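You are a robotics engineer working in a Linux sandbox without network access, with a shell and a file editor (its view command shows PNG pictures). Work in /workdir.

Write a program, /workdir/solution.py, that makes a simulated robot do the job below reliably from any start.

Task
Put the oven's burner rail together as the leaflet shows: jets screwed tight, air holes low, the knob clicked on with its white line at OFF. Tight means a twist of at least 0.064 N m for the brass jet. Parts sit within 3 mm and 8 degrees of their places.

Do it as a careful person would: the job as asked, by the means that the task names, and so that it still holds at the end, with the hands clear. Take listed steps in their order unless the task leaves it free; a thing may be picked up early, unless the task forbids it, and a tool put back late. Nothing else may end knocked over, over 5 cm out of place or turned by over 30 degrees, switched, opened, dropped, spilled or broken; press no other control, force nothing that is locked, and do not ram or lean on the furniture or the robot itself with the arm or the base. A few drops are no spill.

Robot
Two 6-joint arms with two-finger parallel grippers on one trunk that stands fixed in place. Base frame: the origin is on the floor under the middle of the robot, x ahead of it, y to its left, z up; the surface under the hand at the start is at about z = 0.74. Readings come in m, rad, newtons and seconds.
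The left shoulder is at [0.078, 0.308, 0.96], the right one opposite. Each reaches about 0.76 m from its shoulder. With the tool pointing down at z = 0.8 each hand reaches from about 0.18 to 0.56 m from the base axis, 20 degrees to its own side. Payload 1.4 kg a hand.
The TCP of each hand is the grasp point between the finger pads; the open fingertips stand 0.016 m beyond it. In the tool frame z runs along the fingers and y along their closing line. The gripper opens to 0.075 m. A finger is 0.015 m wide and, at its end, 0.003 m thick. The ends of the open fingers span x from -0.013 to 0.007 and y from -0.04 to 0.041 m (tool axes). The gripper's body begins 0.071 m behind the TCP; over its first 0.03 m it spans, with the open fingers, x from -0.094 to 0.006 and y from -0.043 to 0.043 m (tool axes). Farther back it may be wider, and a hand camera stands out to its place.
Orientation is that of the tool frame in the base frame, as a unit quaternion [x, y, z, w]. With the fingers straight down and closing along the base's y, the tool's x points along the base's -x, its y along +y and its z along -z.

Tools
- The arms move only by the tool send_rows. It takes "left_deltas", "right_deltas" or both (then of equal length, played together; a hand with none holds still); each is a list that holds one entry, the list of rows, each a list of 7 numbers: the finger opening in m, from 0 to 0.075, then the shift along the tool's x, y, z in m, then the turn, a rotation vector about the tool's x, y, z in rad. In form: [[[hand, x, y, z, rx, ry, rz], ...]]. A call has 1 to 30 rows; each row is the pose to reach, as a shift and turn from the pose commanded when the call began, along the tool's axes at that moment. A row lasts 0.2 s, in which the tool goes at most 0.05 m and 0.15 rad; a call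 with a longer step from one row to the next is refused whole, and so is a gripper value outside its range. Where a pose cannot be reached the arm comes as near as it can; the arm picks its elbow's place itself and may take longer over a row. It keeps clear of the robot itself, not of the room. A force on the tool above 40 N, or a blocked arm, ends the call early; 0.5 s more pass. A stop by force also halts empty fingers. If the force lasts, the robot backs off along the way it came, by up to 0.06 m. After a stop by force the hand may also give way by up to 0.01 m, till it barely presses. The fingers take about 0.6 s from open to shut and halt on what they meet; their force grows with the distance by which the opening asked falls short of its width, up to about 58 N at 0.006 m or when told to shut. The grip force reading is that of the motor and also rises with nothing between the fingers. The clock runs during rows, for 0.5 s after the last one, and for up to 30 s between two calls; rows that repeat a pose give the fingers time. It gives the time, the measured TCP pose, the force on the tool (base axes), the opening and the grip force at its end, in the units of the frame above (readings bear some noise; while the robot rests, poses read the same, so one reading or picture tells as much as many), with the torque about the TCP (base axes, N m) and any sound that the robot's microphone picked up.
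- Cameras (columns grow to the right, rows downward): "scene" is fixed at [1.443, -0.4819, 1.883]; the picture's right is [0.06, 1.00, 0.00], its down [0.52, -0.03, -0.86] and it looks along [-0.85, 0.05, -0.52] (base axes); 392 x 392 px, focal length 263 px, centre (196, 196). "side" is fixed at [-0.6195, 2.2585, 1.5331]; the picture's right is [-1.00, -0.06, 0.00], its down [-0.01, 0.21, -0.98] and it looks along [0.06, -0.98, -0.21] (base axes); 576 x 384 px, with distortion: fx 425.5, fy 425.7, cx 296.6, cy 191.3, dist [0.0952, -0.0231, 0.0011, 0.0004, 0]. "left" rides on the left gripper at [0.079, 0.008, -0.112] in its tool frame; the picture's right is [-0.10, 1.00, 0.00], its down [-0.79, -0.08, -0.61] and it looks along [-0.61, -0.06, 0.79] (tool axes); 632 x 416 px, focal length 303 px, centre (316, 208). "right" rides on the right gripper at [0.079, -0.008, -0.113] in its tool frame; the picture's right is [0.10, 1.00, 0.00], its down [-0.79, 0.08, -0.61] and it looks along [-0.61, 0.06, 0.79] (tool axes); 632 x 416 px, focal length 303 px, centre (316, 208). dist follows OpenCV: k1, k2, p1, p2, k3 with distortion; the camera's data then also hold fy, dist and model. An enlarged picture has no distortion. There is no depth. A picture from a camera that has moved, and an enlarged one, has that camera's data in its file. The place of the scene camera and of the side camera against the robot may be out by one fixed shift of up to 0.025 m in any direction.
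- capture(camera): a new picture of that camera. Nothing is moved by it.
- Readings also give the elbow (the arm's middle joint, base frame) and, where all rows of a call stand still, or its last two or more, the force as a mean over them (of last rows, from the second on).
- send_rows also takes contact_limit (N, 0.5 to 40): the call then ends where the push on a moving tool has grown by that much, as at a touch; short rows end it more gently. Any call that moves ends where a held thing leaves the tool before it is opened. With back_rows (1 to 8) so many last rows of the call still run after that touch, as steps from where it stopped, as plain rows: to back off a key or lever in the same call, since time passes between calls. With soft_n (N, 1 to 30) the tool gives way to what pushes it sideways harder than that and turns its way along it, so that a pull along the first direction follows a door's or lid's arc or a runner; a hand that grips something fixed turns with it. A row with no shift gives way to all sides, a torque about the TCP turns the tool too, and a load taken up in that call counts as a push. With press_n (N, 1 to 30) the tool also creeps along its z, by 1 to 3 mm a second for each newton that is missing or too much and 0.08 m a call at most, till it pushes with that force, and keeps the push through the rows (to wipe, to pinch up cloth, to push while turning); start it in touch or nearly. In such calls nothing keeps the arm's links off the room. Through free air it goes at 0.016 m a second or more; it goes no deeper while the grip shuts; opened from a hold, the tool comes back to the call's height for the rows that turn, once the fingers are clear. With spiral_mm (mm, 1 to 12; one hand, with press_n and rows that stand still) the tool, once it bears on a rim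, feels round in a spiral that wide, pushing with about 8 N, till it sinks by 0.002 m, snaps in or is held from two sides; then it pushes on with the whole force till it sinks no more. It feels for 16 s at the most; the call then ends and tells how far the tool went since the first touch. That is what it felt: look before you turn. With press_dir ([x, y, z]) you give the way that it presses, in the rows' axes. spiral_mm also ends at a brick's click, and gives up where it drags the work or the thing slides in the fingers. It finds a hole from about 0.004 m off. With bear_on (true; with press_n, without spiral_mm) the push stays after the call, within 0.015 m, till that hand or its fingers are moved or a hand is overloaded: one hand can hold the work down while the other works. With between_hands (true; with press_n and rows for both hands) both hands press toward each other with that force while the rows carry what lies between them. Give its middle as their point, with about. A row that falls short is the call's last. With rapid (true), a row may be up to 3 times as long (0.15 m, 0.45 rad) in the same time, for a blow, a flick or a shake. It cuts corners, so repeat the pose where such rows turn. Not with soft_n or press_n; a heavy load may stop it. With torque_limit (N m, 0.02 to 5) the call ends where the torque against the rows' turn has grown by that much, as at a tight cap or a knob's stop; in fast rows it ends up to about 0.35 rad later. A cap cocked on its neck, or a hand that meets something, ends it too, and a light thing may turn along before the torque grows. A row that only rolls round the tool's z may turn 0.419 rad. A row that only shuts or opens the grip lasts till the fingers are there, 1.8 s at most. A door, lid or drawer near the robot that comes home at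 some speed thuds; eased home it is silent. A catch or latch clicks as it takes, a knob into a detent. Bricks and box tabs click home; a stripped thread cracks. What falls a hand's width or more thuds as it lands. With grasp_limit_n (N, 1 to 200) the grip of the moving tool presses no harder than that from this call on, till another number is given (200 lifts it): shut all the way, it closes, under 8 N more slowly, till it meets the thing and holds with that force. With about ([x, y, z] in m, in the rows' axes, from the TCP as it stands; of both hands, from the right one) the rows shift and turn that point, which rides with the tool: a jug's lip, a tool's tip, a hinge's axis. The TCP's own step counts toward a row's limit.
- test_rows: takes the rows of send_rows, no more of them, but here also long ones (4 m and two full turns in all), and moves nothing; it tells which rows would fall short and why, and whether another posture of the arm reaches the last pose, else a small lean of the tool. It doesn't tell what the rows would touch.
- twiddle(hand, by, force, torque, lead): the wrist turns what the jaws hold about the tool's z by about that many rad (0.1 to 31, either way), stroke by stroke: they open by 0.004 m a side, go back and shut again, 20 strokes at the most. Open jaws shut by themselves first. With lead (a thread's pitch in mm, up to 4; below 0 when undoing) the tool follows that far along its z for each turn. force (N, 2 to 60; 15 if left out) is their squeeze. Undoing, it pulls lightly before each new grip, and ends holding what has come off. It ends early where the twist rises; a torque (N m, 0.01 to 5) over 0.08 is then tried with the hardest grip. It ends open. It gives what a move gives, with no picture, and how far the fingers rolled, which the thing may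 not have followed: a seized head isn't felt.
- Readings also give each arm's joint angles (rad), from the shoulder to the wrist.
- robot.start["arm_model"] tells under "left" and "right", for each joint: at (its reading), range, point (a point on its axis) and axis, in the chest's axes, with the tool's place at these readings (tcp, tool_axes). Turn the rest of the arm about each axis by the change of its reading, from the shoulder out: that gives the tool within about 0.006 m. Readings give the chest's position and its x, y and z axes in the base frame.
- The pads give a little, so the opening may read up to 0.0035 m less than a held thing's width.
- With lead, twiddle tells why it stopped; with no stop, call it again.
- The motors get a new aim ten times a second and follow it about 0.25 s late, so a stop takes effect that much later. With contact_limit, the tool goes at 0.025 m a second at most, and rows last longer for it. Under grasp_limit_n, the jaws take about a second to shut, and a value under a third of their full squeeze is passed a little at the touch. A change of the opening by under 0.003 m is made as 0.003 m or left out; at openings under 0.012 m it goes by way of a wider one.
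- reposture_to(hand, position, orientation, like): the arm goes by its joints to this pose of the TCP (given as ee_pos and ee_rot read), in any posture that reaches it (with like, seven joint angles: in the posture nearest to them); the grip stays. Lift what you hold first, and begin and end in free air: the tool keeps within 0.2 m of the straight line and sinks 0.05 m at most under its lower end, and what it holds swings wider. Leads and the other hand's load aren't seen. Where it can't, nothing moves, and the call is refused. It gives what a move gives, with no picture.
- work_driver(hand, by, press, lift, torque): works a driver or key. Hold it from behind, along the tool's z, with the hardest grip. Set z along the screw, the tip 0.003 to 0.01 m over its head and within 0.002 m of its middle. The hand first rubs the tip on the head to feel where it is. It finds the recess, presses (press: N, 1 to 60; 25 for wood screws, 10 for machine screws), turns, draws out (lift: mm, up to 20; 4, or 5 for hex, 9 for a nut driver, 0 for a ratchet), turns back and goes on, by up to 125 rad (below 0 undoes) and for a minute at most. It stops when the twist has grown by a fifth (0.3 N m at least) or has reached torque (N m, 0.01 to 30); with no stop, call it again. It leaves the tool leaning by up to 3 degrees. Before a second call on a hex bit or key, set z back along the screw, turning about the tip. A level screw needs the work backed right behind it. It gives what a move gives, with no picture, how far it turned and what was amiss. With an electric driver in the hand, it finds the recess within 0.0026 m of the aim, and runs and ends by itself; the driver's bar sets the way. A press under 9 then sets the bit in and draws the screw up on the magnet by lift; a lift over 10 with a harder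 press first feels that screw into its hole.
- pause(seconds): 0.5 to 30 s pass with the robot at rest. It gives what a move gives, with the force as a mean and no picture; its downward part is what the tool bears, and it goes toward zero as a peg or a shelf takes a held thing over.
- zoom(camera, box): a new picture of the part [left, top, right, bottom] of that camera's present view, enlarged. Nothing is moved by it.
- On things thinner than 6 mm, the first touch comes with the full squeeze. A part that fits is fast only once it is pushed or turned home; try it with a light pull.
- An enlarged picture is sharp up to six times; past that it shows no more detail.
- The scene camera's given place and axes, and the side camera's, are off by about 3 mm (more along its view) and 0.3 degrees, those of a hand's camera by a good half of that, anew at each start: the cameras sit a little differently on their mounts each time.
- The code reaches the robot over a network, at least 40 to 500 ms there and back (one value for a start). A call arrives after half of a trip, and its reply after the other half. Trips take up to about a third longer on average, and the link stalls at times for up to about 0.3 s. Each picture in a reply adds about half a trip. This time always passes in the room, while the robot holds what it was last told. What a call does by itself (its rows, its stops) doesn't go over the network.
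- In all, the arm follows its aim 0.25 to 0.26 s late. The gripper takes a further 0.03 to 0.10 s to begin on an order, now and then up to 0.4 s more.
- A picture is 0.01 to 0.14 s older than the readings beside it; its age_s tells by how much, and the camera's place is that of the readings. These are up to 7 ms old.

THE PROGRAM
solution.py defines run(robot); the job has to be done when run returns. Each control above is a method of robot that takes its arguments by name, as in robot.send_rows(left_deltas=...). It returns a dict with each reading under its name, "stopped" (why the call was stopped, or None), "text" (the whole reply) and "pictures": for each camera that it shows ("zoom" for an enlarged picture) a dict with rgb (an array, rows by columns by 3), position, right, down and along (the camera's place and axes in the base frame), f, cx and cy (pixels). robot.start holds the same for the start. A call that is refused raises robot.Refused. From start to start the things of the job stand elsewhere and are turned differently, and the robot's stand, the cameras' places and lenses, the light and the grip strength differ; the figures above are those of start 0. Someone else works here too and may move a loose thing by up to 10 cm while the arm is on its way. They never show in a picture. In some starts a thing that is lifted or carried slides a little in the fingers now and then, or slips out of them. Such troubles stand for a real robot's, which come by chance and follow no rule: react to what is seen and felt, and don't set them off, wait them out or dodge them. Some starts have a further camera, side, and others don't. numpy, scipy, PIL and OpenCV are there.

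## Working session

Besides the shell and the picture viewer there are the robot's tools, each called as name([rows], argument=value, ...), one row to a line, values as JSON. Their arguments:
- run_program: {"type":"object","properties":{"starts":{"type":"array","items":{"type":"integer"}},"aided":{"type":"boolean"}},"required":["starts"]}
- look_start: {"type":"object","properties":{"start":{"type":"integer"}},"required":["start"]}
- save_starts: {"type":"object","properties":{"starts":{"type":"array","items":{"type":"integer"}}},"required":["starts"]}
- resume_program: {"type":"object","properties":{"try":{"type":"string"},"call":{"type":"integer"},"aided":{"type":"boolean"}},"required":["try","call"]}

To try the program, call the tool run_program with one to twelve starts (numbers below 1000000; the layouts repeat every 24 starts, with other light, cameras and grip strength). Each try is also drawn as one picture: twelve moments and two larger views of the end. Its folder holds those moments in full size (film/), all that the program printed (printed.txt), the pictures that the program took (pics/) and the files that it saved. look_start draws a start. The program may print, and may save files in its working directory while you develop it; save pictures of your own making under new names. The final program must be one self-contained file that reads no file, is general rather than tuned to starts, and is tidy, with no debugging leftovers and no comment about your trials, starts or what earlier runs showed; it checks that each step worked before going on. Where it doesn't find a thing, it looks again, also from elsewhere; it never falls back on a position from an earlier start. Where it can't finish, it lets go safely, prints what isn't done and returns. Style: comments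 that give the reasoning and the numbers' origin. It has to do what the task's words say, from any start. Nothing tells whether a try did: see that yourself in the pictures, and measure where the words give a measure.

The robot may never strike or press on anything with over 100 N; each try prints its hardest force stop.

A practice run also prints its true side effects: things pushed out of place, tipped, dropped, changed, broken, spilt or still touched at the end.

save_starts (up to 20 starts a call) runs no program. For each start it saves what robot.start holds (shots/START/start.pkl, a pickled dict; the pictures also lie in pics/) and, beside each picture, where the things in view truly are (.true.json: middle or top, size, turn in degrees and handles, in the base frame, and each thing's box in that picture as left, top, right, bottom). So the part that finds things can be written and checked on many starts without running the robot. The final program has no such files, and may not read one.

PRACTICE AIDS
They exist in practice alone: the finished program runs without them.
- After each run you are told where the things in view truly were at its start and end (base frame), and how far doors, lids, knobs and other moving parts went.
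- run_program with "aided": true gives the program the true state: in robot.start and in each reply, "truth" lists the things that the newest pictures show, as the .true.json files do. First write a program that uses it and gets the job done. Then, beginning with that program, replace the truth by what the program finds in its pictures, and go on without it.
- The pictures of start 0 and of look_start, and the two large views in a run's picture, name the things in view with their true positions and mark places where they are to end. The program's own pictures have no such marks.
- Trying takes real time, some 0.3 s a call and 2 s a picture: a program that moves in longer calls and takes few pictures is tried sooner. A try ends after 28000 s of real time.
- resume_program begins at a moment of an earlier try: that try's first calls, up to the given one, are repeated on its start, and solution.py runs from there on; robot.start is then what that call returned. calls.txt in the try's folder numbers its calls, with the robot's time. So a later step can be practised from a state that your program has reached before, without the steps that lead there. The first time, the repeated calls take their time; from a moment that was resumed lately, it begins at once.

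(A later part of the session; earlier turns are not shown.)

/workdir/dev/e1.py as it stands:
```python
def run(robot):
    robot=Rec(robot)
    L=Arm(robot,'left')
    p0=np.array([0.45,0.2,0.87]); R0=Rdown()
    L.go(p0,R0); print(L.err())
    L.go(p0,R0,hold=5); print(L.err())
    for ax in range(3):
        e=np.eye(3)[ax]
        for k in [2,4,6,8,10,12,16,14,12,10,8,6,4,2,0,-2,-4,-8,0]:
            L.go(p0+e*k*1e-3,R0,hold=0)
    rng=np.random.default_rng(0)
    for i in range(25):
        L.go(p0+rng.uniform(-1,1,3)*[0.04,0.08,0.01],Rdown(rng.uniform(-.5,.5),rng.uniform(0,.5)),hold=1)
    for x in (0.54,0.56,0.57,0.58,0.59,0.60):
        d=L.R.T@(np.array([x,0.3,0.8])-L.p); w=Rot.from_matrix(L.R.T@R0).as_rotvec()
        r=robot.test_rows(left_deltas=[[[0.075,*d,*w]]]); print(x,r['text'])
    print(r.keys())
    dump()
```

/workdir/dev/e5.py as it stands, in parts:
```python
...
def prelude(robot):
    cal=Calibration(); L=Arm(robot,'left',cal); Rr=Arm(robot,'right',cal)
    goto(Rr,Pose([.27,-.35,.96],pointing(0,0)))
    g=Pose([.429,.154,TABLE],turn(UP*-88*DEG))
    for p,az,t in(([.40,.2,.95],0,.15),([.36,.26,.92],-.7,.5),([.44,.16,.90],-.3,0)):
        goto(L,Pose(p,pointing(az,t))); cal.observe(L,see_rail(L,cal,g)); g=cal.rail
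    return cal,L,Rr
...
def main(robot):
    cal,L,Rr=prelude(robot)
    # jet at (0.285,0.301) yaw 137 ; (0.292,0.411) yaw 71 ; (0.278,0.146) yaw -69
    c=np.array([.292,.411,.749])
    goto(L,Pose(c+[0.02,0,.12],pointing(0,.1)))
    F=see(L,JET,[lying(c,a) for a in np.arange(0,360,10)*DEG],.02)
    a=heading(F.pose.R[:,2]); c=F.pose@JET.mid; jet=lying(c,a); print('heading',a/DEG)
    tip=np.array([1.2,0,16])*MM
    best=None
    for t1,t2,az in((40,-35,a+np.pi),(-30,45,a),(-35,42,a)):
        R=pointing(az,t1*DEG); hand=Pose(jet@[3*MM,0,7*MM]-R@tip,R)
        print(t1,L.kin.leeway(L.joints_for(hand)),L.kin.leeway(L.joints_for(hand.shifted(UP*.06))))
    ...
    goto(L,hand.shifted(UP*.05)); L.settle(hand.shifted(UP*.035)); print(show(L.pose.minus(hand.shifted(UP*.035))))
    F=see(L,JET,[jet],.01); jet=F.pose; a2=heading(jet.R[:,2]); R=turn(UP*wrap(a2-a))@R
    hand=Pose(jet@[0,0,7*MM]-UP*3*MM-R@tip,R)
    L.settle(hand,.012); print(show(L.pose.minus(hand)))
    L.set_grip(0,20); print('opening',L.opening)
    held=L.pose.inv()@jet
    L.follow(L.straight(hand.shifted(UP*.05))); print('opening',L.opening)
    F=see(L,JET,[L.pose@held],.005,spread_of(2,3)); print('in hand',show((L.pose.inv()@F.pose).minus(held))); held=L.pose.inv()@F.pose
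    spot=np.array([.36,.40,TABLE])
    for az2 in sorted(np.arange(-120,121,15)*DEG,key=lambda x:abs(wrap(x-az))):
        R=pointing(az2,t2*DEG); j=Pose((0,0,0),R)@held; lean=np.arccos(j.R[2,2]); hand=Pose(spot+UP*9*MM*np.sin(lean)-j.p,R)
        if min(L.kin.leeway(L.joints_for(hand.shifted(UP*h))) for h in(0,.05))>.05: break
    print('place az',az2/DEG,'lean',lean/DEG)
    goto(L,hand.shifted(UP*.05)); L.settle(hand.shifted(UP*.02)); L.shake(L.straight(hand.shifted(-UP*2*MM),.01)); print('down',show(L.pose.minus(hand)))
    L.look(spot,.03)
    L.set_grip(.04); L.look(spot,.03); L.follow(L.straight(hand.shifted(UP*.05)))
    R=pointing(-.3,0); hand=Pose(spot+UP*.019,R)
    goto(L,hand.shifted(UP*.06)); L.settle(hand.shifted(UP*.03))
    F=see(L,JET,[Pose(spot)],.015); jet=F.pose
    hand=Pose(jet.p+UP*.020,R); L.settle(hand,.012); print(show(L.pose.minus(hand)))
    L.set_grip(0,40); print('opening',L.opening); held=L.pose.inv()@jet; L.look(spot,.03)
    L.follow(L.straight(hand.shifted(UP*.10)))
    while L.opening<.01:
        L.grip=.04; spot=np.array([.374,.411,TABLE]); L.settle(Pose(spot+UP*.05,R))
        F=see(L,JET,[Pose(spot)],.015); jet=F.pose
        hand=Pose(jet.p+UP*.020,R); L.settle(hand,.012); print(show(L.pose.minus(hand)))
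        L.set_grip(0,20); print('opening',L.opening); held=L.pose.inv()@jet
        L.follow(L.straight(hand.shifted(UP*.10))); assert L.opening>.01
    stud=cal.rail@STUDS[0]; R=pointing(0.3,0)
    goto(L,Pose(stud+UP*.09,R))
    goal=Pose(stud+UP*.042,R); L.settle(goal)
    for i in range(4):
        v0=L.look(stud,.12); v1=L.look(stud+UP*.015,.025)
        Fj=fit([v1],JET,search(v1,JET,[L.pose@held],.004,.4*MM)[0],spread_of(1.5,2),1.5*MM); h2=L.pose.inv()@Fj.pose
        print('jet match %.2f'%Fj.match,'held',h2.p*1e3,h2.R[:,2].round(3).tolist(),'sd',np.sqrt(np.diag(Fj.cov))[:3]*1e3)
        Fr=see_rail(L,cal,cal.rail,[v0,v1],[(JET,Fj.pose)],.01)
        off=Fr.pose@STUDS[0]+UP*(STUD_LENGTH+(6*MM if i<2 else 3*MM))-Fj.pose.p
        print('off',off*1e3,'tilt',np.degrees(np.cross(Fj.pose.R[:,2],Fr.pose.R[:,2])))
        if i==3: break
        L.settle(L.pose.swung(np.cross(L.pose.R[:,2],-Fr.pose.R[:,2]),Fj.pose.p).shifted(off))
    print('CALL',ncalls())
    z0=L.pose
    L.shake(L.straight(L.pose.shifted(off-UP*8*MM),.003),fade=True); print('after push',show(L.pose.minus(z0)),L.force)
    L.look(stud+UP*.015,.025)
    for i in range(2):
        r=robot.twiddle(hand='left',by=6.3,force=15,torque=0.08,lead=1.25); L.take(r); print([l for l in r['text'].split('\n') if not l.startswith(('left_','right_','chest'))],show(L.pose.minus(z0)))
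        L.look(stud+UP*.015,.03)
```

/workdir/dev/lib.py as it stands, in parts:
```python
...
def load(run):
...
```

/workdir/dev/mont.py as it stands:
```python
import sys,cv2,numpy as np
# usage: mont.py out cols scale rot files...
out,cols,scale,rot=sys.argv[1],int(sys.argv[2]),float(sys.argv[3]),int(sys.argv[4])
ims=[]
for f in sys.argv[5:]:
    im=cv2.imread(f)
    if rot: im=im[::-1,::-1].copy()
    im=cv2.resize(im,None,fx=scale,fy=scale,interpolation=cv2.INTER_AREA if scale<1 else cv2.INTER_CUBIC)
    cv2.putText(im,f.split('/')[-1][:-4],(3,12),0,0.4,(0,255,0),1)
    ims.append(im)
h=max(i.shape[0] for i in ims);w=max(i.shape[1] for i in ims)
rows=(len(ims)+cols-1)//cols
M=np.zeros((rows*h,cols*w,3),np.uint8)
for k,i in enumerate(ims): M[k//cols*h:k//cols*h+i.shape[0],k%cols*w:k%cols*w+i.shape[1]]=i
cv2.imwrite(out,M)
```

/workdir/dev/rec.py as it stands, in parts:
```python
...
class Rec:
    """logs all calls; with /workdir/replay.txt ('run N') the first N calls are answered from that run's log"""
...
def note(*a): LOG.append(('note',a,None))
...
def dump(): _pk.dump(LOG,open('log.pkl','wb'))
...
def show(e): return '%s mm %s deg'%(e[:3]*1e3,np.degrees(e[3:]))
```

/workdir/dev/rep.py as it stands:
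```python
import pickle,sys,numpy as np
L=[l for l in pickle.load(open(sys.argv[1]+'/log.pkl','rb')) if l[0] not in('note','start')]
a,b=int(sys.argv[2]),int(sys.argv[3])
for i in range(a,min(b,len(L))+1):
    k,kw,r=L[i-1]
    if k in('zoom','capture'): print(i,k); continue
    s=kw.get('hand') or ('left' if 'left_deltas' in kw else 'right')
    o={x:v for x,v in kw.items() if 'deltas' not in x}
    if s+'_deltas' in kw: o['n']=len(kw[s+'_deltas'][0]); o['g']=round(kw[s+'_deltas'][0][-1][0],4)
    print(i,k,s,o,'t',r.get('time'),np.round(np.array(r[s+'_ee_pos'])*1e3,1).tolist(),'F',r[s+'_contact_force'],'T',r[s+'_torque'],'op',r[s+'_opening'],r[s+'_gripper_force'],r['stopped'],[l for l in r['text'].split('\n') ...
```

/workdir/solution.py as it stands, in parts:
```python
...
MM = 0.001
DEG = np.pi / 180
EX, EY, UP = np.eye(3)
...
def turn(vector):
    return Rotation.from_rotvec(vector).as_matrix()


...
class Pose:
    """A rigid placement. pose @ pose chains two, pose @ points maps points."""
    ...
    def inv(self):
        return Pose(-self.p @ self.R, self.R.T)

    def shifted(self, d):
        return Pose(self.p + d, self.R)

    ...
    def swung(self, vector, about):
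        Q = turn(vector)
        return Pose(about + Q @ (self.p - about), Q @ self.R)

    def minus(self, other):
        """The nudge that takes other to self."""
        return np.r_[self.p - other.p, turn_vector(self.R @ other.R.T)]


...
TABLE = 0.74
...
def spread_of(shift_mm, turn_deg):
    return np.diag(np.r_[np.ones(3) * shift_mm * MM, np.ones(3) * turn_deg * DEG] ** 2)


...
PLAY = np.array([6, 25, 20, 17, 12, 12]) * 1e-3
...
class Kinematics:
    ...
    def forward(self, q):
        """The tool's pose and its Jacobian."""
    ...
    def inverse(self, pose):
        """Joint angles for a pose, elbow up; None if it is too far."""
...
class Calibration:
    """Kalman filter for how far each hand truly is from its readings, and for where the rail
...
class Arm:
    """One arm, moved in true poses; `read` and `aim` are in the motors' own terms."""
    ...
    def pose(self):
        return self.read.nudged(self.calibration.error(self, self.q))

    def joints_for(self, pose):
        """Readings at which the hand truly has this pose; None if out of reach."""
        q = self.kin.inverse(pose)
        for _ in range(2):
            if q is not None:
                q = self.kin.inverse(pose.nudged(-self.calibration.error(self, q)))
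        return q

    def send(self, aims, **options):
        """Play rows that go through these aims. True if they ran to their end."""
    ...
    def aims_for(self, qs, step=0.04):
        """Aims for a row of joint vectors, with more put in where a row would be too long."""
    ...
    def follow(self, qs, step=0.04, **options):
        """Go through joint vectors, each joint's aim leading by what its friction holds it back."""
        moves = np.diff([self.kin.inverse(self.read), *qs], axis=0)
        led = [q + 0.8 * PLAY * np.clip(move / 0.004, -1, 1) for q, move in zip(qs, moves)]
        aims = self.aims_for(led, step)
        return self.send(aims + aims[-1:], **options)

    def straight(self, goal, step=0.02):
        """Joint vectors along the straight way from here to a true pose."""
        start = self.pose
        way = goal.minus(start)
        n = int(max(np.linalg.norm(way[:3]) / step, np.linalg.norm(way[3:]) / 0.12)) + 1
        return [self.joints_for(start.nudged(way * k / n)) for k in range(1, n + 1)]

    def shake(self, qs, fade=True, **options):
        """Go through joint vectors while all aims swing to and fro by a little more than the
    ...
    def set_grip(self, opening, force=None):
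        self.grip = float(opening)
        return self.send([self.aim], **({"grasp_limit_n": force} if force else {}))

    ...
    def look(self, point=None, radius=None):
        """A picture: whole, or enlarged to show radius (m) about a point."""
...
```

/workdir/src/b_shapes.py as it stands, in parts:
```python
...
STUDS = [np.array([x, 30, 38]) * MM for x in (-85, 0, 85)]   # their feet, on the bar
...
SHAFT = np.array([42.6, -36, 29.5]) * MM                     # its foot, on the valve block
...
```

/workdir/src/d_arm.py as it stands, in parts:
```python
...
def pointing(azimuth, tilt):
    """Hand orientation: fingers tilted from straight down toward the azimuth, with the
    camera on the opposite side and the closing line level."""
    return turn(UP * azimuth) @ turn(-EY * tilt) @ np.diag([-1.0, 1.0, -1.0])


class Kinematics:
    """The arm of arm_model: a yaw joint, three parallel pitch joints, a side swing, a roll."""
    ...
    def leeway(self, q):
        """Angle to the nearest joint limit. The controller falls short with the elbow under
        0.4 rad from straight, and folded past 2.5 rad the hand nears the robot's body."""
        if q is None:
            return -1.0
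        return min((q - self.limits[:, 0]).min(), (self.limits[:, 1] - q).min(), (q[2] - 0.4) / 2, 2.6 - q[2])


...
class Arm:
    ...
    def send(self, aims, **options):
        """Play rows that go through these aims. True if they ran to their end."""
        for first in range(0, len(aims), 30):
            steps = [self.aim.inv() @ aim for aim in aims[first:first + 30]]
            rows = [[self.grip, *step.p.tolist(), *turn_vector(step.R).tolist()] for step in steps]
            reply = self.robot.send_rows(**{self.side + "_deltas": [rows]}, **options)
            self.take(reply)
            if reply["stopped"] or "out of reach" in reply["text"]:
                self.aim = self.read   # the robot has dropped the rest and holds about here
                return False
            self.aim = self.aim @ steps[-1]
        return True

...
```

```bash
cd /workdir && rm replay.txt && python3 - <<'E'
s=open('/workdir/dev/e5.py').read()
s=s.replace("g=Pose([.429,.154,TABLE],turn(UP*-88*DEG))","g=Pose([.450,.215,TABLE],turn(UP*-91*DEG))")
s=s.replace("(([.40,.2,.95],0,.15),([.36,.26,.92],-.7,.5),([.44,.16,.90],-.3,0))","(([.42,.26,.95],0,.15),([.38,.32,.92],-.7,.5),([.46,.22,.90],-.3,0))")
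s=s.replace("c=np.array([.292,.411,.749])","c=np.array([.347,.393,.749])").replace("spot=np.array([.36,.40,TABLE])","spot=np.array([.37,.385,TABLE])")
s=s.replace("L.set_grip(0,40); print('opening',L.opening); held=L.pose.inv()@jet; L.look(spot,.03)","L.set_grip(0,20); print('opening',L.opening); held=L.pose.inv()@jet")
a=s.index("    while L.opening<.01"); b=s.index("    stud=cal.rail")
s=s[:a]+"    assert L.opening>.01\n"+s[b:]
s=s.replace("[L.pose@held],.004,.4*MM)[0],spread_of(1.5,2),1.5*MM)","[L.pose@held],.012,.5*MM)[0],spread_of(4,2),1.5*MM); held=L.pose.inv()@Fj.pose")
s=s.replace("v1=L.look(stud+UP*.015,.025)","v1=L.look(stud+UP*.02,.03)")
s=s.replace("range(4):\n        v0","range(3):\n        v0").replace("if i==3: break","if i==2: break").replace("6*MM if i<2 else 3*MM","5*MM if i<1 else 3*MM")
s=s.replace("for i in range(2):\n        r=robot","for i in range(1):\n        r=robot")
open('/workdir/dev/e5.py','w').write(s)
E
cat src/[a-d]_*.py dev/rec.py dev/e5.py > solution.py
```

```text
(no output)
```

run_program(starts=[14])

```text
start 14: the program ran to its end; ended at 109 s after 44 calls; force stops 0; side effects: ob jet0 is still touched; picture: runs/017_start14/film.png
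truly, at the start (base frame, m): burner rail middle [0.45, 0.215, 0.763], turned -91.0 degrees; long mixer tube middle [0.397, 0.456, 0.777], turned -22.0 degrees; large burner head middle [0.279, -0.063, 0.753], turned -166.0 degrees; short mixer tube middle [0.34, 0.141, 0.765], turned -93.0 degrees; small burner head middle [0.317, -0.156, 0.753], turned 19.0 degrees; long mixer tube middle [0.225, 0.279, 0.777], turned -70.0 degrees; large burner head middle [0.484, -0.061, 0.753], turned 62.0 degrees; brass jet middle [0.347, 0.393, 0.749], turned -2.0 degrees; brass jet middle [0.302, 0.242, 0.749], turned -7.0 degrees; brass jet middle [0.349, 0.226, 0.749], turned -136.0 degrees; gas knob middle [0.247, 0.137, 0.753], turned -61.0 degrees; leaflet middle [0.651, 0.2, 0.873], turned -88.0 degrees
truly, at the end (base frame, m): burner rail middle [0.45, 0.215, 0.763], turned -91.0 degrees; long mixer tube middle [0.397, 0.456, 0.777], turned -22.0 degrees; large burner head middle [0.279, -0.063, 0.753], turned -166.0 degrees; short mixer tube middle [0.34, 0.141, 0.765], turned -93.0 degrees; small burner head middle [0.317, -0.156, 0.753], turned 19.0 degrees; long mixer tube middle [0.225, 0.279, 0.777], turned -70.0 degrees; large burner head middle [0.484, -0.061, 0.753], turned 62.0 degrees; brass jet middle [0.482, 0.299, 0.792], turned 72.0 degrees; gas knob middle [0.247, 0.137, 0.753], turned -61.0 degrees; leaflet middle [0.651, 0.2, 0.873], turned -88.0 degrees; coal grate middle [0.511, 0.605, 0.751], turned -90.0 degrees; grill bar middle [0.315, 0.605, 0.75], turned -90.0 degrees; grill bar middle [0.315, 0.655, 0.75], turned -90.0 degrees; leaflet middle [0.881, 0.44, 0.873], turned 90.0 degrees; grill bar middle [0.315, 0.705, 0.75], turned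 -90.0 degrees
rail match 0.82 n 303 off [ 0.6  9.5 -3.2] mm [ 2.8  0.3 -4.5] deg sd [0.2 0.1 0.4]
rail match 0.76 n 231 off [0.7 1.6 0.9] mm [ 0.9 -1.   0.4] deg sd [0.5 0.5 0.5]
rail match 0.87 n 307 off [ 0.  -1.4  0.6] mm [-0.  -0.4 -0.3] deg sd [0.1 0.1 0.3]
brass jet match 0.69 [349.2 388.6 748.8] axis [1.0, -0.04, 0.0]
heading -2.358896544562583
40 -0.8049640766980724 -0.8049643584924246
-30 0.28774503420344466 0.14365179309229714
-35 0.16345839081593727 0.0320970945761776
[-0.7 -0.5 -1.1] mm [ 0.  -0.1 -0.1] deg
brass jet match 0.75 [346.7 387.9 750. ] axis [1.0, -0.06, 0.01]
[0.1 0.2 1.3] mm [-0.1  0.2 -0.1] deg
opening 0.017
opening 0.017
brass jet match 0.80 [349.1 389.4 796.5] axis [1.0, -0.06, -0.02]
in hand [ 0.5  1.2 -1. ] mm [-0.1  1.9  0.1] deg
place az -29.999999999999996 lean 16.324899619174175
down [ 2.6  0.1 -0.9] mm [ 0.1 -0.7 -0.3] deg
brass jet match 0.75 [371.7 384.7 751.5] axis [-0.0, -0.0, 1.0]
[ 0.6 -0.4  0.9] mm [-0.1 -0.1  0.1] deg
opening 0.0173
jet match 0.73 held [ 0.4  0.9 21.1] [0.003, -0.005, -1.0] sd [0.5 0.1 0.7]
rail match 0.85 n 528 off [-1.4  0.5 -0. ] mm [ 0.2 -0.3 -0. ] deg sd [0.1 0.1 0.3]
off [-1.3 -1.3 -5.3] tilt [-0.2  0.  -0. ]
jet match 0.67 held [ 0.5  0.9 20.9] [0.002, -0.005, -1.0] sd [0.5 0.1 0.8]
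rail match 0.81 n 468 off [-1.8 -0.9  0.1] mm [ 0.1 -0.6 -0.2] deg sd [0.1 0.1 0.3]
off [ 2.1 -1.1 -0.4] tilt [-0.5 -0.7 -0. ]
jet match 0.71 held [ 0.4  0.9 21.2] [0.004, -0.004, -1.0] sd [0.5 0.1 0.7]
rail match 0.84 n 543 off [-1.3  0.3 -0.3] mm [ 0.1 -0.4 -0.1] deg sd [0.1 0.1 0.3]
off [-3.7  1.6 -5.4] tilt [-0.2  0.9  0. ]
CALL 40
after push [ -4.2   1.4 -13.5] mm [-0.2 -0.1  0.1] deg [2.8 0.7 0.6]
['time: 108.5', 'fingers rolled: 1.972', 'strokes: 5', 'stopped: the arm has no room for the strokes'] [ -5.2  -3.9 -21. ] mm [   1.1    1.2 -138.2] deg
```

```bash
cd /workdir && python3 dev/mont.py /tmp/m1.png 3 .7 1 $(ls runs/017_start14/pics/*zoom*.png | tail -6); python3 dev/rep.py runs/017_start14 31 70 | cut -c1-400; python3 - <<'E'
import pickle
L=pickle.load(open('/workdir/runs/017_start14/log.pkl','rb'))
print([l for l in L if l[0]=='twiddle'][0][2]['text'])
E
```

```text
31 send_rows left {'n': 6, 'g': 0.0} t 55.9 [485.2, 298.1, 868.3] F [-3.7, 0.1, -0.6] T [-0.04, -0.07, -0.06] op 0.0173 16.7 None ["left joints allow a turn about the tool's z of: [2.269, -1.745]"]
32 send_rows left {'n': 17, 'g': 0.0} t 60.0 [484.6, 300.5, 817.3] F [1.1, 0.3, -0.6] T [-0.02, 0.0, -0.01] op 0.0173 16.5 None ["left joints allow a turn about the tool's z of: [2.269, -1.745]"]
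33 zoom
34 zoom
35 send_rows left {'n': 13, 'g': 0.0} t 63.9 [481.1, 298.9, 810.4] F [-1.4, 0.9, -1.4] T [0.0, -0.01, 0.01] op 0.0173 16.0 None ["left joints allow a turn about the tool's z of: [2.269, -1.745]"]
36 zoom
37 zoom
38 send_rows left {'n': 13, 'g': 0.0} t 67.8 [486.7, 297.4, 815.2] F [0.3, 0.5, -0.1] T [0.05, 0.01, 0.01] op 0.0173 16.3 None ["left joints allow a turn about the tool's z of: [2.269, -1.745]"]
39 zoom
40 zoom
41 send_rows left {'n': 21, 'g': 0.0} t 73.2 [482.4, 298.8, 801.7] F [2.8, 0.7, 0.6] T [0.0, 0.04, 0.04] op 0.017 16.7 None ["left joints allow a turn about the tool's z of: [2.269, -1.745]"]
42 zoom
43 twiddle left {'hand': 'left', 'by': 6.3, 'force': 15, 'torque': 0.08, 'lead': 1.25} t 108.5 [484.4, 288.9, 796.1] F [1.9, 0.9, 1.5] T [-0.08, 0.12, -0.01] op 0.017 12.2 the arm has no room for the strokes ['fingers rolled: 1.972', 'strokes: 5', 'stopped: the arm has no room for the strokes']
44 zoom
time: 108.5
left_ee_pos: [0.4844, 0.2889, 0.7961]
left_ee_rot: [0.886, 0.463, 0.007, -0.02]
left_contact_force: [1.9, 0.9, 1.5]
left_torque: [-0.08, 0.12, -0.01]
left_opening: 0.017
left_gripper_force: 12.2
left_joint angles: [0.134, 0.688, 0.0, 1.662, 0.803, 1.613, -2.046]
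left_elbow: [0.2459, 0.2751, 1.1639]
right_ee_pos: [0.2687, -0.3515, 0.9571]
right_ee_rot: [0.002, 1.0, -0.002, 0.004]
right_contact_force: [1.7, 0.3, 0.5]
right_torque: [-0.03, 0.02, -0.04]
right_opening: 0.075
right_gripper_force: 0.0
right_joint angles: [-0.201, -0.058, 0.0, 1.97, 1.22, 1.573, -0.197]
right_elbow: [0.065, -0.3009, 1.2242]
chest position: [0.0001, -0.0, 0.96]
chest axes: [[1.0, 0.0, 0.0], [0.0, 1.0, 0.0], [0.0, 0.0, 1.0]]
fingers rolled: 1.972
strokes: 5
stopped: the arm has no room for the strokes
```

View /tmp/m1.png

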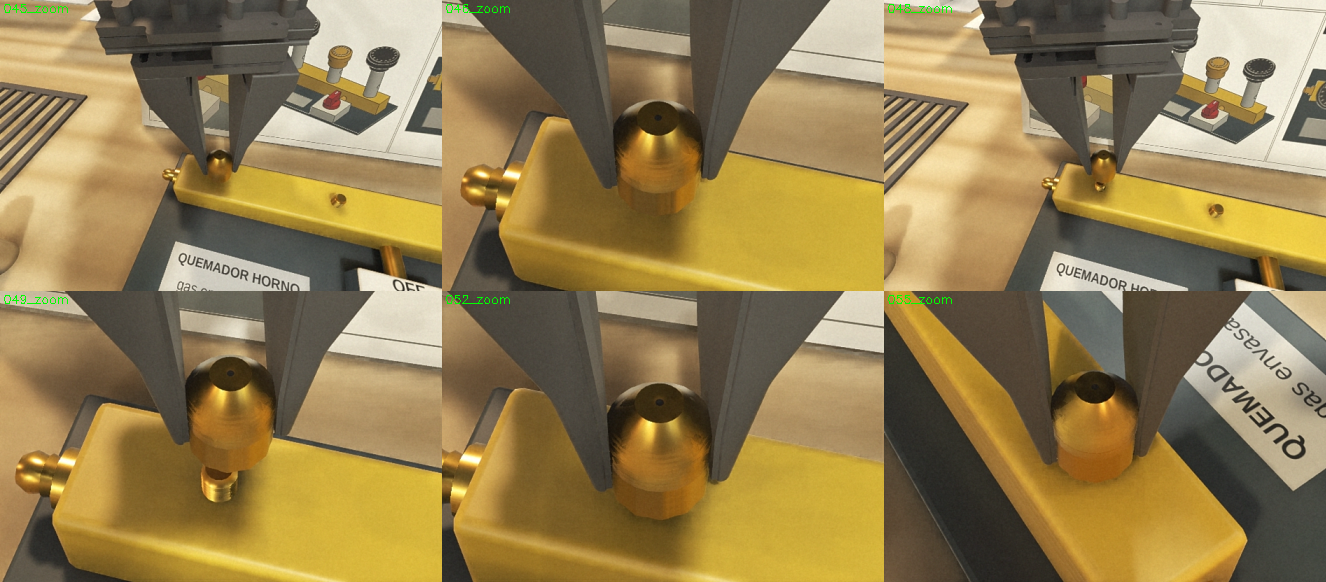

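```bash
cd /workdir && python3 - <<'E'
s=open('/workdir/dev/e5.py').read()
a=s.index("    for i in range(1):\n        r=robot")
s=s[:a]+'''
    def truth():
        r=robot.zoom(camera='left',box=[211,280,421,416]); t=[t for t in r['truth'] if 'jet' in t['name'] and t['centre'][0]>.45]
        return [(x['centre'],x['yaw'],x.get('tilt')) for x in t]
    print(truth())
    base=L.pose; c=base@np.array([0,0,0.]); az=.3
    def roll(a0,a1,dz0,dz1):
        n=int(abs(a1-a0)/.3)+1
        P=[base.swung(UP*(a0+(a1-a0)*k/n),c).shifted(UP*(dz0+(dz1-dz0)*k/n)) for k in range(1,n+1)]
        qs=[L.joints_for(p) for p in P]
        moves=np.diff([L.kin.inverse(L.read),*qs],axis=0)
        aims=[L.kin.forward(q+.8*PLAY*np.clip(m/.004,-1,1))[0] for q,m in zip(qs,moves)]
        aims=L.aims_for([q+.8*PLAY*np.clip(m/.004,-1,1) for q,m in zip(qs,moves)])
        L.send(aims+aims[-1:])
        print('  roll %.2f'%a1,show(L.pose.minus(P[-1])),'Tz',L.reply['left_torque'],'op',L.opening,L.reply['stopped'],[l for l in L.reply['text'].split('\\n') if 'heard' in l])
    lo,hi=-1.7,1.0
    roll(0,lo,0,-.001); print(truth()); z=-.001
    for i in range(8):
        L.set_grip(.036); roll(lo,hi,z,z); L.set_grip(0,20); print(truth())
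        roll(hi,lo,z,z-.0005); z-=.0005; print(truth())
'''
open('/workdir/dev/e7.py','w').write(s)
E
echo "017_start14 42" > replay.txt; cat src/[a-d]_*.py dev/rec.py dev/e7.py > solution.py; python3 - <<'E'
import pickle
L=pickle.load(open('/workdir/runs/012_start11/log.pkl','rb'))
print([l for l in L if l[0]=='zoom'][-1][2]['truth'][:2])
E
```

```text
[{'name': 'burner rail', 'centre': [0.429, 0.154, 0.763], 'size': [0.271, 0.13, 0.047], 'yaw': -88.0, 'tilt': 0, 'foot_top_z': [0.74, 0.787]}, {'name': 'long mixer tube', 'centre': [0.29, 0.354, 0.777], 'size': [0.025, 0.025, 0.075], 'yaw': 1.0, 'tilt': 0, 'foot_top_z': [0.74, 0.815]}]
```

resume_program(try="017_start14", call=42, aided=true)

```text
start 14: the program crashed; ended at 211 s after 61 calls; force stops 0; side effects: none; picture: runs/018_start14/film.png
truly, at the start (base frame, m): burner rail middle [0.45, 0.215, 0.763], turned -91.0 degrees; long mixer tube middle [0.397, 0.456, 0.777], turned -22.0 degrees; large burner head middle [0.279, -0.063, 0.753], turned -166.0 degrees; short mixer tube middle [0.34, 0.141, 0.765], turned -93.0 degrees; small burner head middle [0.317, -0.156, 0.753], turned 19.0 degrees; long mixer tube middle [0.225, 0.279, 0.777], turned -70.0 degrees; large burner head middle [0.484, -0.061, 0.753], turned 62.0 degrees; brass jet middle [0.347, 0.393, 0.749], turned -2.0 degrees; brass jet middle [0.302, 0.242, 0.749], turned -7.0 degrees; brass jet middle [0.349, 0.226, 0.749], turned -136.0 degrees; gas knob middle [0.247, 0.137, 0.753], turned -61.0 degrees; leaflet middle [0.651, 0.2, 0.873], turned -88.0 degrees
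truly, at the end (base frame, m): burner rail middle [0.45, 0.215, 0.763], turned -91.0 degrees; long mixer tube middle [0.397, 0.456, 0.777], turned -22.0 degrees; large burner head middle [0.279, -0.063, 0.753], turned -166.0 degrees; short mixer tube middle [0.34, 0.141, 0.765], turned -93.0 degrees; small burner head middle [0.317, -0.156, 0.753], turned 19.0 degrees; long mixer tube middle [0.225, 0.279, 0.777], turned -70.0 degrees; large burner head middle [0.484, -0.061, 0.753], turned 62.0 degrees; brass jet middle [0.482, 0.299, 0.789], turned 179.0 degrees; brass jet middle [0.302, 0.242, 0.749], turned -7.0 degrees; brass jet middle [0.349, 0.226, 0.749], turned -136.0 degrees; gas knob middle [0.247, 0.137, 0.753], turned -61.0 degrees; leaflet middle [0.651, 0.2, 0.873], turned -88.0 degrees; coal grate middle [0.511, 0.605, 0.751], turned -90.0 degrees; grill bar middle [0.315, 0.605, 0.75], turned -90.0 degrees; grill bar middle [0.315, 0.655, 0.75], turned -90.0 degrees; grill bar middle [0.315, 0.705, 0.75], turned -90.0 degrees
op 0.036 None []
[([0.482, 0.299, 0.792], -64.0, 0)]
  roll -1.70 [-0.  -1.  -4.3] mm [-0.1 -0.4  0.1] deg Tz [0.04, -0.19, 0.05] op 0.017 None []
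[([0.482, 0.299, 0.791], 144.0, 0)]
  roll 1.00 [-3.1 -0.7 -5.4] mm [-0.2  0.7  0.1] deg Tz [-0.06, 0.06, -0.05] op 0.036 None []
[([0.482, 0.299, 0.791], 145.0, 0)]
  roll -1.70 [ 0.2 -0.9 -4.7] mm [-0.2 -0.5  0. ] deg Tz [0.05, -0.08, 0.08] op 0.017 None []
[([0.482, 0.299, 0.791], -6.0, 0)]
  roll 1.00 [-2.8 -1.8 -5.2] mm [ 0.   0.7 -0.3] deg Tz [-0.06, 0.04, -0.05] op 0.036 None []
[([0.482, 0.299, 0.791], -5.0, 0)]
  roll -1.70 [-0.  -0.  -4.2] mm [ 0.2 -0.1  0.4] deg Tz [0.08, -0.22, 0.07] op 0.017 None []
[([0.482, 0.299, 0.79], -155.0, 0)]
  roll 1.00 [-3.2 -0.2 -4.8] mm [-0.1  0.5  0.1] deg Tz [-0.02, 0.02, -0.05] op 0.036 None []
[([0.482, 0.299, 0.79], -153.0, 0)]
  roll -1.70 [-0.4 -0.2 -3.9] mm [ 0.  -0.4  0.1] deg Tz [0.15, -0.25, 0.1] op 0.017 None []
[([0.482, 0.299, 0.79], 55.0, 0)]
  roll 1.00 [-3.4 -1.  -4.6] mm [-0.3  0.3  0.1] deg Tz [-0.06, 0.02, -0.03] op 0.036 None []
[([0.482, 0.299, 0.79], 57.0, 0)]
  roll -1.70 [-0.  -0.3 -3.6] mm [ 0.1 -0.5  0.1] deg Tz [0.07, -0.08, 0.07] op 0.017 None []
[([0.482, 0.299, 0.789], -95.0, 0)]
  roll 1.00 [-3.8 -1.2 -4. ] mm [-0.2  0.8 -0.1] deg Tz [-0.09, 0.05, -0.04] op 0.036 None []
[([0.482, 0.299, 0.789], -93.0, 0)]
  roll -1.70 [-1.  -1.  -0.8] mm [-0.2 -2.   0.3] deg Tz [0.05, 0.24, 0.14] op 0.017 None []
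[([0.482, 0.299, 0.789], 179.0, 0)]
Traceback (most recent call last):
  File "solution.py", line 628, in run
    try: main(robot)
         ~~~~^^^^^^^
  File "solution.py", line 704, in main
    L.set_grip(.036); roll(lo,hi,z,z); L.set_grip(0,20); print(truth())
                      ~~~~^^^^^^^^^^^
  File "solution.py", line 699, in roll
    L.send(aims+aims[-1:])
    ~~~~~~^^^^^^^^^^^^^^^^
  File "solution.py", line 504, in send
    reply = self.robot.send_rows(**{self.side + "_deltas": [rows]}, **options)
  File "solution.py", line 597, in g
    else: r=f(**kw)
            ~^^^^^^
Refused: row 1 steps farther than a row can; nothing moved
```

```bash
cd /workdir && head -60 runs/018_start14/printed.txt | tail -n +23 | head -8;  python3 dev/rep.py runs/018_start14 92 110 | cut -c1-250;  python3 dev/mont.py /tmp/m1.png 3 .7 1 $(ls runs/018_start14/pics/*zoom*.png | tail -3)
```

```text
off [-1.3 -1.3 -5.3] tilt [-0.2  0.  -0. ]
jet match 0.67 held [ 0.5  0.9 20.9] [0.002, -0.005, -1.0] sd [0.5 0.1 0.8]
rail match 0.81 n 468 off [-1.8 -0.9  0.1] mm [ 0.1 -0.6 -0.2] deg sd [0.1 0.1 0.3]
off [ 2.1 -1.1 -0.4] tilt [-0.5 -0.7 -0. ]
jet match 0.71 held [ 0.4  0.9 21.2] [0.004, -0.004, -1.0] sd [0.5 0.1 0.7]
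rail match 0.84 n 543 off [-1.3  0.3 -0.3] mm [ 0.1 -0.4 -0.1] deg sd [0.1 0.1 0.3]
off [-3.7  1.6 -5.4] tilt [-0.2  0.9  0. ]
CALL 40
92 send_rows left {'n': 1, 'g': 0.0} t 190.8 [485.9, 295.6, 796.0] F [6.7, -0.6, -0.2] T [0.07, -0.08, 0.07] op 0.017 17.3 None ["left joints allow a turn about the tool's z of: [0.524, -3.491]"]
93 zoom
94 send_rows left {'n': 1, 'g': 0.036} t 192.0 [485.8, 295.7, 796.2] F [5.9, -1.0, -1.7] T [0.03, 0.0, 0.06] op 0.036 0.1 None ["left joints allow a turn about the tool's z of: [0.524, -3.491]"]
95 send_rows left {'n': 30, 'g': 0.036} t 198.6 [475.4, 296.3, 792.7] F [5.7, -0.7, -0.4] T [-0.05, 0.05, -0.09] op 0.036 0.1 None ["left joints allow a turn about the tool's z of: [3.316, -0.873]"]
96 send_rows left {'n': 1, 'g': 0.036} t 199.4 [476.2, 296.4, 792.8] F [5.9, 0.8, -1.9] T [-0.09, 0.05, -0.04] op 0.036 0.0 None ["left joints allow a turn about the tool's z of: [3.316, -0.873]"]
97 send_rows left {'grasp_limit_n': 20, 'n': 1, 'g': 0.0} t 201.7 [479.0, 296.7, 792.7] F [5.7, -0.5, -0.4] T [-0.04, 0.1, -0.07] op 0.0173 16.5 None ["left joints allow a turn about the tool's z of: [3.316, -0.873]"]
98 zoom
99 send_rows left {'n': 30, 'g': 0.0} t 208.5 [486.7, 294.5, 798.6] F [7.2, -0.8, 0.0] T [0.04, -0.07, 0.23] op 0.017 17.1 None ["left joints allow a turn about the tool's z of: [0.698, -3.491]"]
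100 send_rows left {'n': 1, 'g': 0.0} t 209.3 [484.9, 294.9, 798.3] F [7.9, -0.9, -0.2] T [0.05, 0.24, 0.14] op 0.017 16.7 None ["left joints allow a turn about the tool's z of: [0.524, -3.491]"]
101 zoom
102 send_rows left {'n': 1, 'g': 0.036} t 210.5 [478.8, 295.7, 797.0] F [3.4, 0.1, 0.1] T [0.01, -0.06, 0.06] op 0.036 0.1 None ["left joints allow a turn about the tool's z of: [0.524, -3.491]"]
```

View /tmp/m1.png

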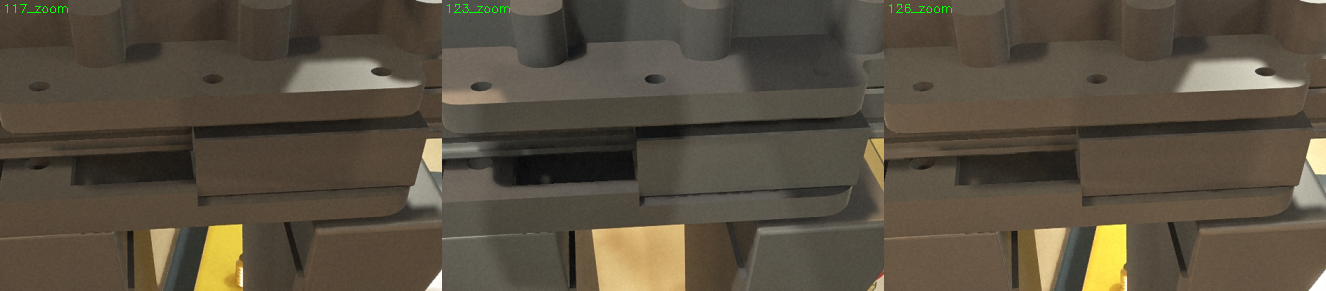

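```bash
cd /workdir && sed -i 's/self.aim = self.aim @ steps\[-1\]/self.aim = aims[first:first + 30][-1]/' src/d_arm.py && cat > dev/k2.py <<'E'
import pickle,glob,json
for f in sorted(glob.glob('/workdir/src/[a-d]_*.py')): exec(compile(open(f).read(),f,'exec'))
np.set_printoptions(linewidth=200,suppress=True,precision=2)
st=pickle.load(open('shots/11/start.pkl','rb'))
K=Kinematics(st,'left')
print('wrist in tool',K.wrist, 'links',np.abs(K.links),K.shoulder)
for z in (.795,.83,.875):
  print('z',z)
  for r in (.35,.42,.48,.52,.56,.58,.60,.62,.64,.66):
    o=[]
    for t in (0,10,20,30,35,40,45,50,55):
        ok=[a for a in range(-130,131,5) if K.leeway(K.inverse(Pose([.06+r,.3,z],pointing(a*DEG,t*DEG))))>.04]
        o.append('%d:%3d'%(t,max(ok)-min(ok) if ok else -1))
    print(r,' '.join(o))
for s in range(24):
    for f in glob.glob(f'shots/{s}/pics/*.true.json'):
        t=[t for t in json.load(open(f))['things'] if t['name']=='burner rail']
        if t: P=Pose(t[0]['centre'],turn(UP*t[0]['yaw']*DEG))
    print(s,[round(float(min(np.hypot(*((P@x)[:2]-(.06,y))) for y in(.3,-.3))),2) for x in STUDS+[SHAFT]],end='; ')
E
python3 dev/k2.py
```

```text
wrist in tool [-0.04 -0.   -0.17] links [0.26 0.25 0.07] (0.04090000000000005+0.020011229210510642j)
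z 0.795
0.35 0:240 10:230 20:220 30:210 35:200 40:190 45:190 50:180 55:170
0.42 0:240 10:230 20:220 30:210 35:200 40:200 45:190 50:180 55:180
0.48 0:240 10:230 20:220 30:210 35:200 40:200 45:190 50:180 55:180
0.52 0:240 10:230 20:190 30:180 35:170 40:170 45:170 50:170 55:160
0.56 0: -1 10: -1 20: 70 30:120 35:130 40:140 45:140 50:140 55:140
0.58 0: -1 10: -1 20: -1 30: 90 35:110 40:120 45:130 50:130 55:130
0.6 0: -1 10: -1 20: -1 30: 50 35: 80 40:100 45:110 50:120 55:120
0.62 0: -1 10: -1 20: -1 30: -1 35: 50 40: 80 45: 90 50:100 55:110
0.64 0: -1 10: -1 20: -1 30: -1 35: -1 40: 40 45: 70 50: 90 55:100
0.66 0: -1 10: -1 20: -1 30: -1 35: -1 40: -1 45: 40 50: 60 55: 80
z 0.83
0.35 0:240 10:230 20:220 30:210 35:200 40:190 45:190 50:180 55:170
0.42 0:240 10:230 20:220 30:210 35:200 40:200 45:190 50:180 55:180
0.48 0:240 10:230 20:220 30:210 35:200 40:190 45:180 50:180 55:170
0.52 0:240 10:220 20:170 30:170 35:170 40:170 45:160 50:160 55:160
0.56 0: -1 10: -1 20: 30 30:120 35:130 40:130 45:140 50:140 55:140
0.58 0: -1 10: -1 20: -1 30: 80 35:100 40:110 45:120 50:130 55:130
0.6 0: -1 10: -1 20: -1 30: 30 35: 80 40:100 45:110 50:110 55:120
0.62 0: -1 10: -1 20: -1 30: -1 35: 30 40: 70 45: 90 50:100 55:110
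0.64 0: -1 10: -1 20: -1 30: -1 35: -1 40: 30 45: 70 50: 80 55: 90
0.66 0: -1 10: -1 20: -1 30: -1 35: -1 40: -1 45: 30 50: 60 55: 80
z 0.875
0.35 0:240 10:230 20:220 30:210 35:200 40:190 45:190 50:180 55:170
0.42 0:240 10:230 20:220 30:210 35:200 40:200 45:190 50:180 55:180
0.48 0:240 10:230 20:210 30:190 35:180 40:180 45:170 50:170 55:170
0.52 0:240 10: -1 20:140 30:150 35:160 40:160 45:160 50:160 55:160
0.56 0: -1 10: -1 20: -1 30:100 35:110 40:120 45:130 50:130 55:140
0.58 0: -1 10: -1 20: -1 30: 60 35: 90 40:100 45:110 50:120 55:130
0.6 0: -1 10: -1 20: -1 30: -1 35: 60 40: 80 45:100 50:110 55:110
0.62 0: -1 10: -1 20: -1 30: -1 35: -1 40: 60 45: 80 50: 90 55:100
0.64 0: -1 10: -1 20: -1 30: -1 35: -1 40: -1 45: 50 50: 70 55: 90
0.66 0: -1 10: -1 20: -1 30: -1 35: -1 40: -1 45: -1 50: 50 55: 70
0 [0.51, 0.54, 0.51, 0.49]; 1 [0.52, 0.54, 0.58, 0.5]; 2 [0.46, 0.43, 0.42, 0.49]; 3 [0.47, 0.49, 0.53, 0.45]; 4 [0.53, 0.53, 0.54, 0.47]; 5 [0.45, 0.48, 0.52, 0.44]; 6 [0.54, 0.57, 0.6, 0.52]; 7 [0.6, 0.6, 0.61, 0.53]; 8 [0.49, 0.49, 0.51, 0.44]; 9 [0.41, 0.47, 0.53, 0.46]; 10 [0.51, 0.53, 0.56, 0.48]; 11 [0.4, 0.42, 0.46, 0.38]; 12 [0.47, 0.47, 0.48, 0.41]; 13 [0.53, 0.56, 0.59, 0.52]; 14 [0.42, 0.43, 0.45, 0.38]; 15 [0.55, 0.6, 0.59, 0.55]; 16 [0.57, 0.59, 0.62, 0.54]; 17 [0.59, 0.59, 0.6, 0.53]; 18 [0.52, 0.55, 0.52, 0.49]; 19 [0.5, 0.51, 0.54, 0.46]; 20 [0.53, 0.53, 0.54, 0.46]; 21 [0.51, 0.48, 0.43, 0.51]; 22 [0.52, 0.54, 0.57, 0.49]; 23 [0.43, 0.46, 0.5, 0.43]; 
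```

```bash
cd /workdir && rm -f replay.txt; cat > dev/e8.py <<'E'
def run(robot):
    robot=Rec(robot)
    try: main(robot)
    finally: dump()
def main(robot):
    cal=Calibration(); L=Arm(robot,'left',cal); Rr=Arm(robot,'right',cal)
    rng=np.random.default_rng(0)
    Rr.follow([Rr.joints_for(Pose([.27,-.35,.96],pointing(0,0)))])
    for p,az,t in(([.33,.42,.9],0,0),([.52,.42,.9],0.2,.3),([.62,.5,.88],.3,.65)):
        P=Pose(p,pointing(az,t)); q0=L.joints_for(P); L.follow([q0])
        d=3*PLAY*(1,1,-1,1,1,1); Q=[]
        for s in(1,-1,1,-1):
            a=L.aims_for([q0+s*d*k for k in(0,.5,1,1,1)]); L.send(a); Q.append(L.kin.inverse(L.read))
        Q=np.array(Q); play=(2*np.abs(d)-np.abs(np.diff(Q,axis=0)).mean(0))/2
        print(p,'play',play*1e3,'mid',(Q.mean(0)-q0)*1e3)
        note('play',play,q0)
        E=[]
        for k in range(5):
            g=P.shifted(rng.normal(size=3)*.004); L.shake(L.straight(g)); E.append(L.kin.inverse(L.read)-L.kin.inverse(g)); E[-1]=np.r_[E[-1],L.read.p-g.p]
        print('   dither mean',np.mean(E,0)*1e3,'sd',np.std(E,0,ddof=1)*1e3)
E
cat src/[a-d]_*.py dev/rec.py dev/e8.py > solution.py
```

```text
(no output)
```

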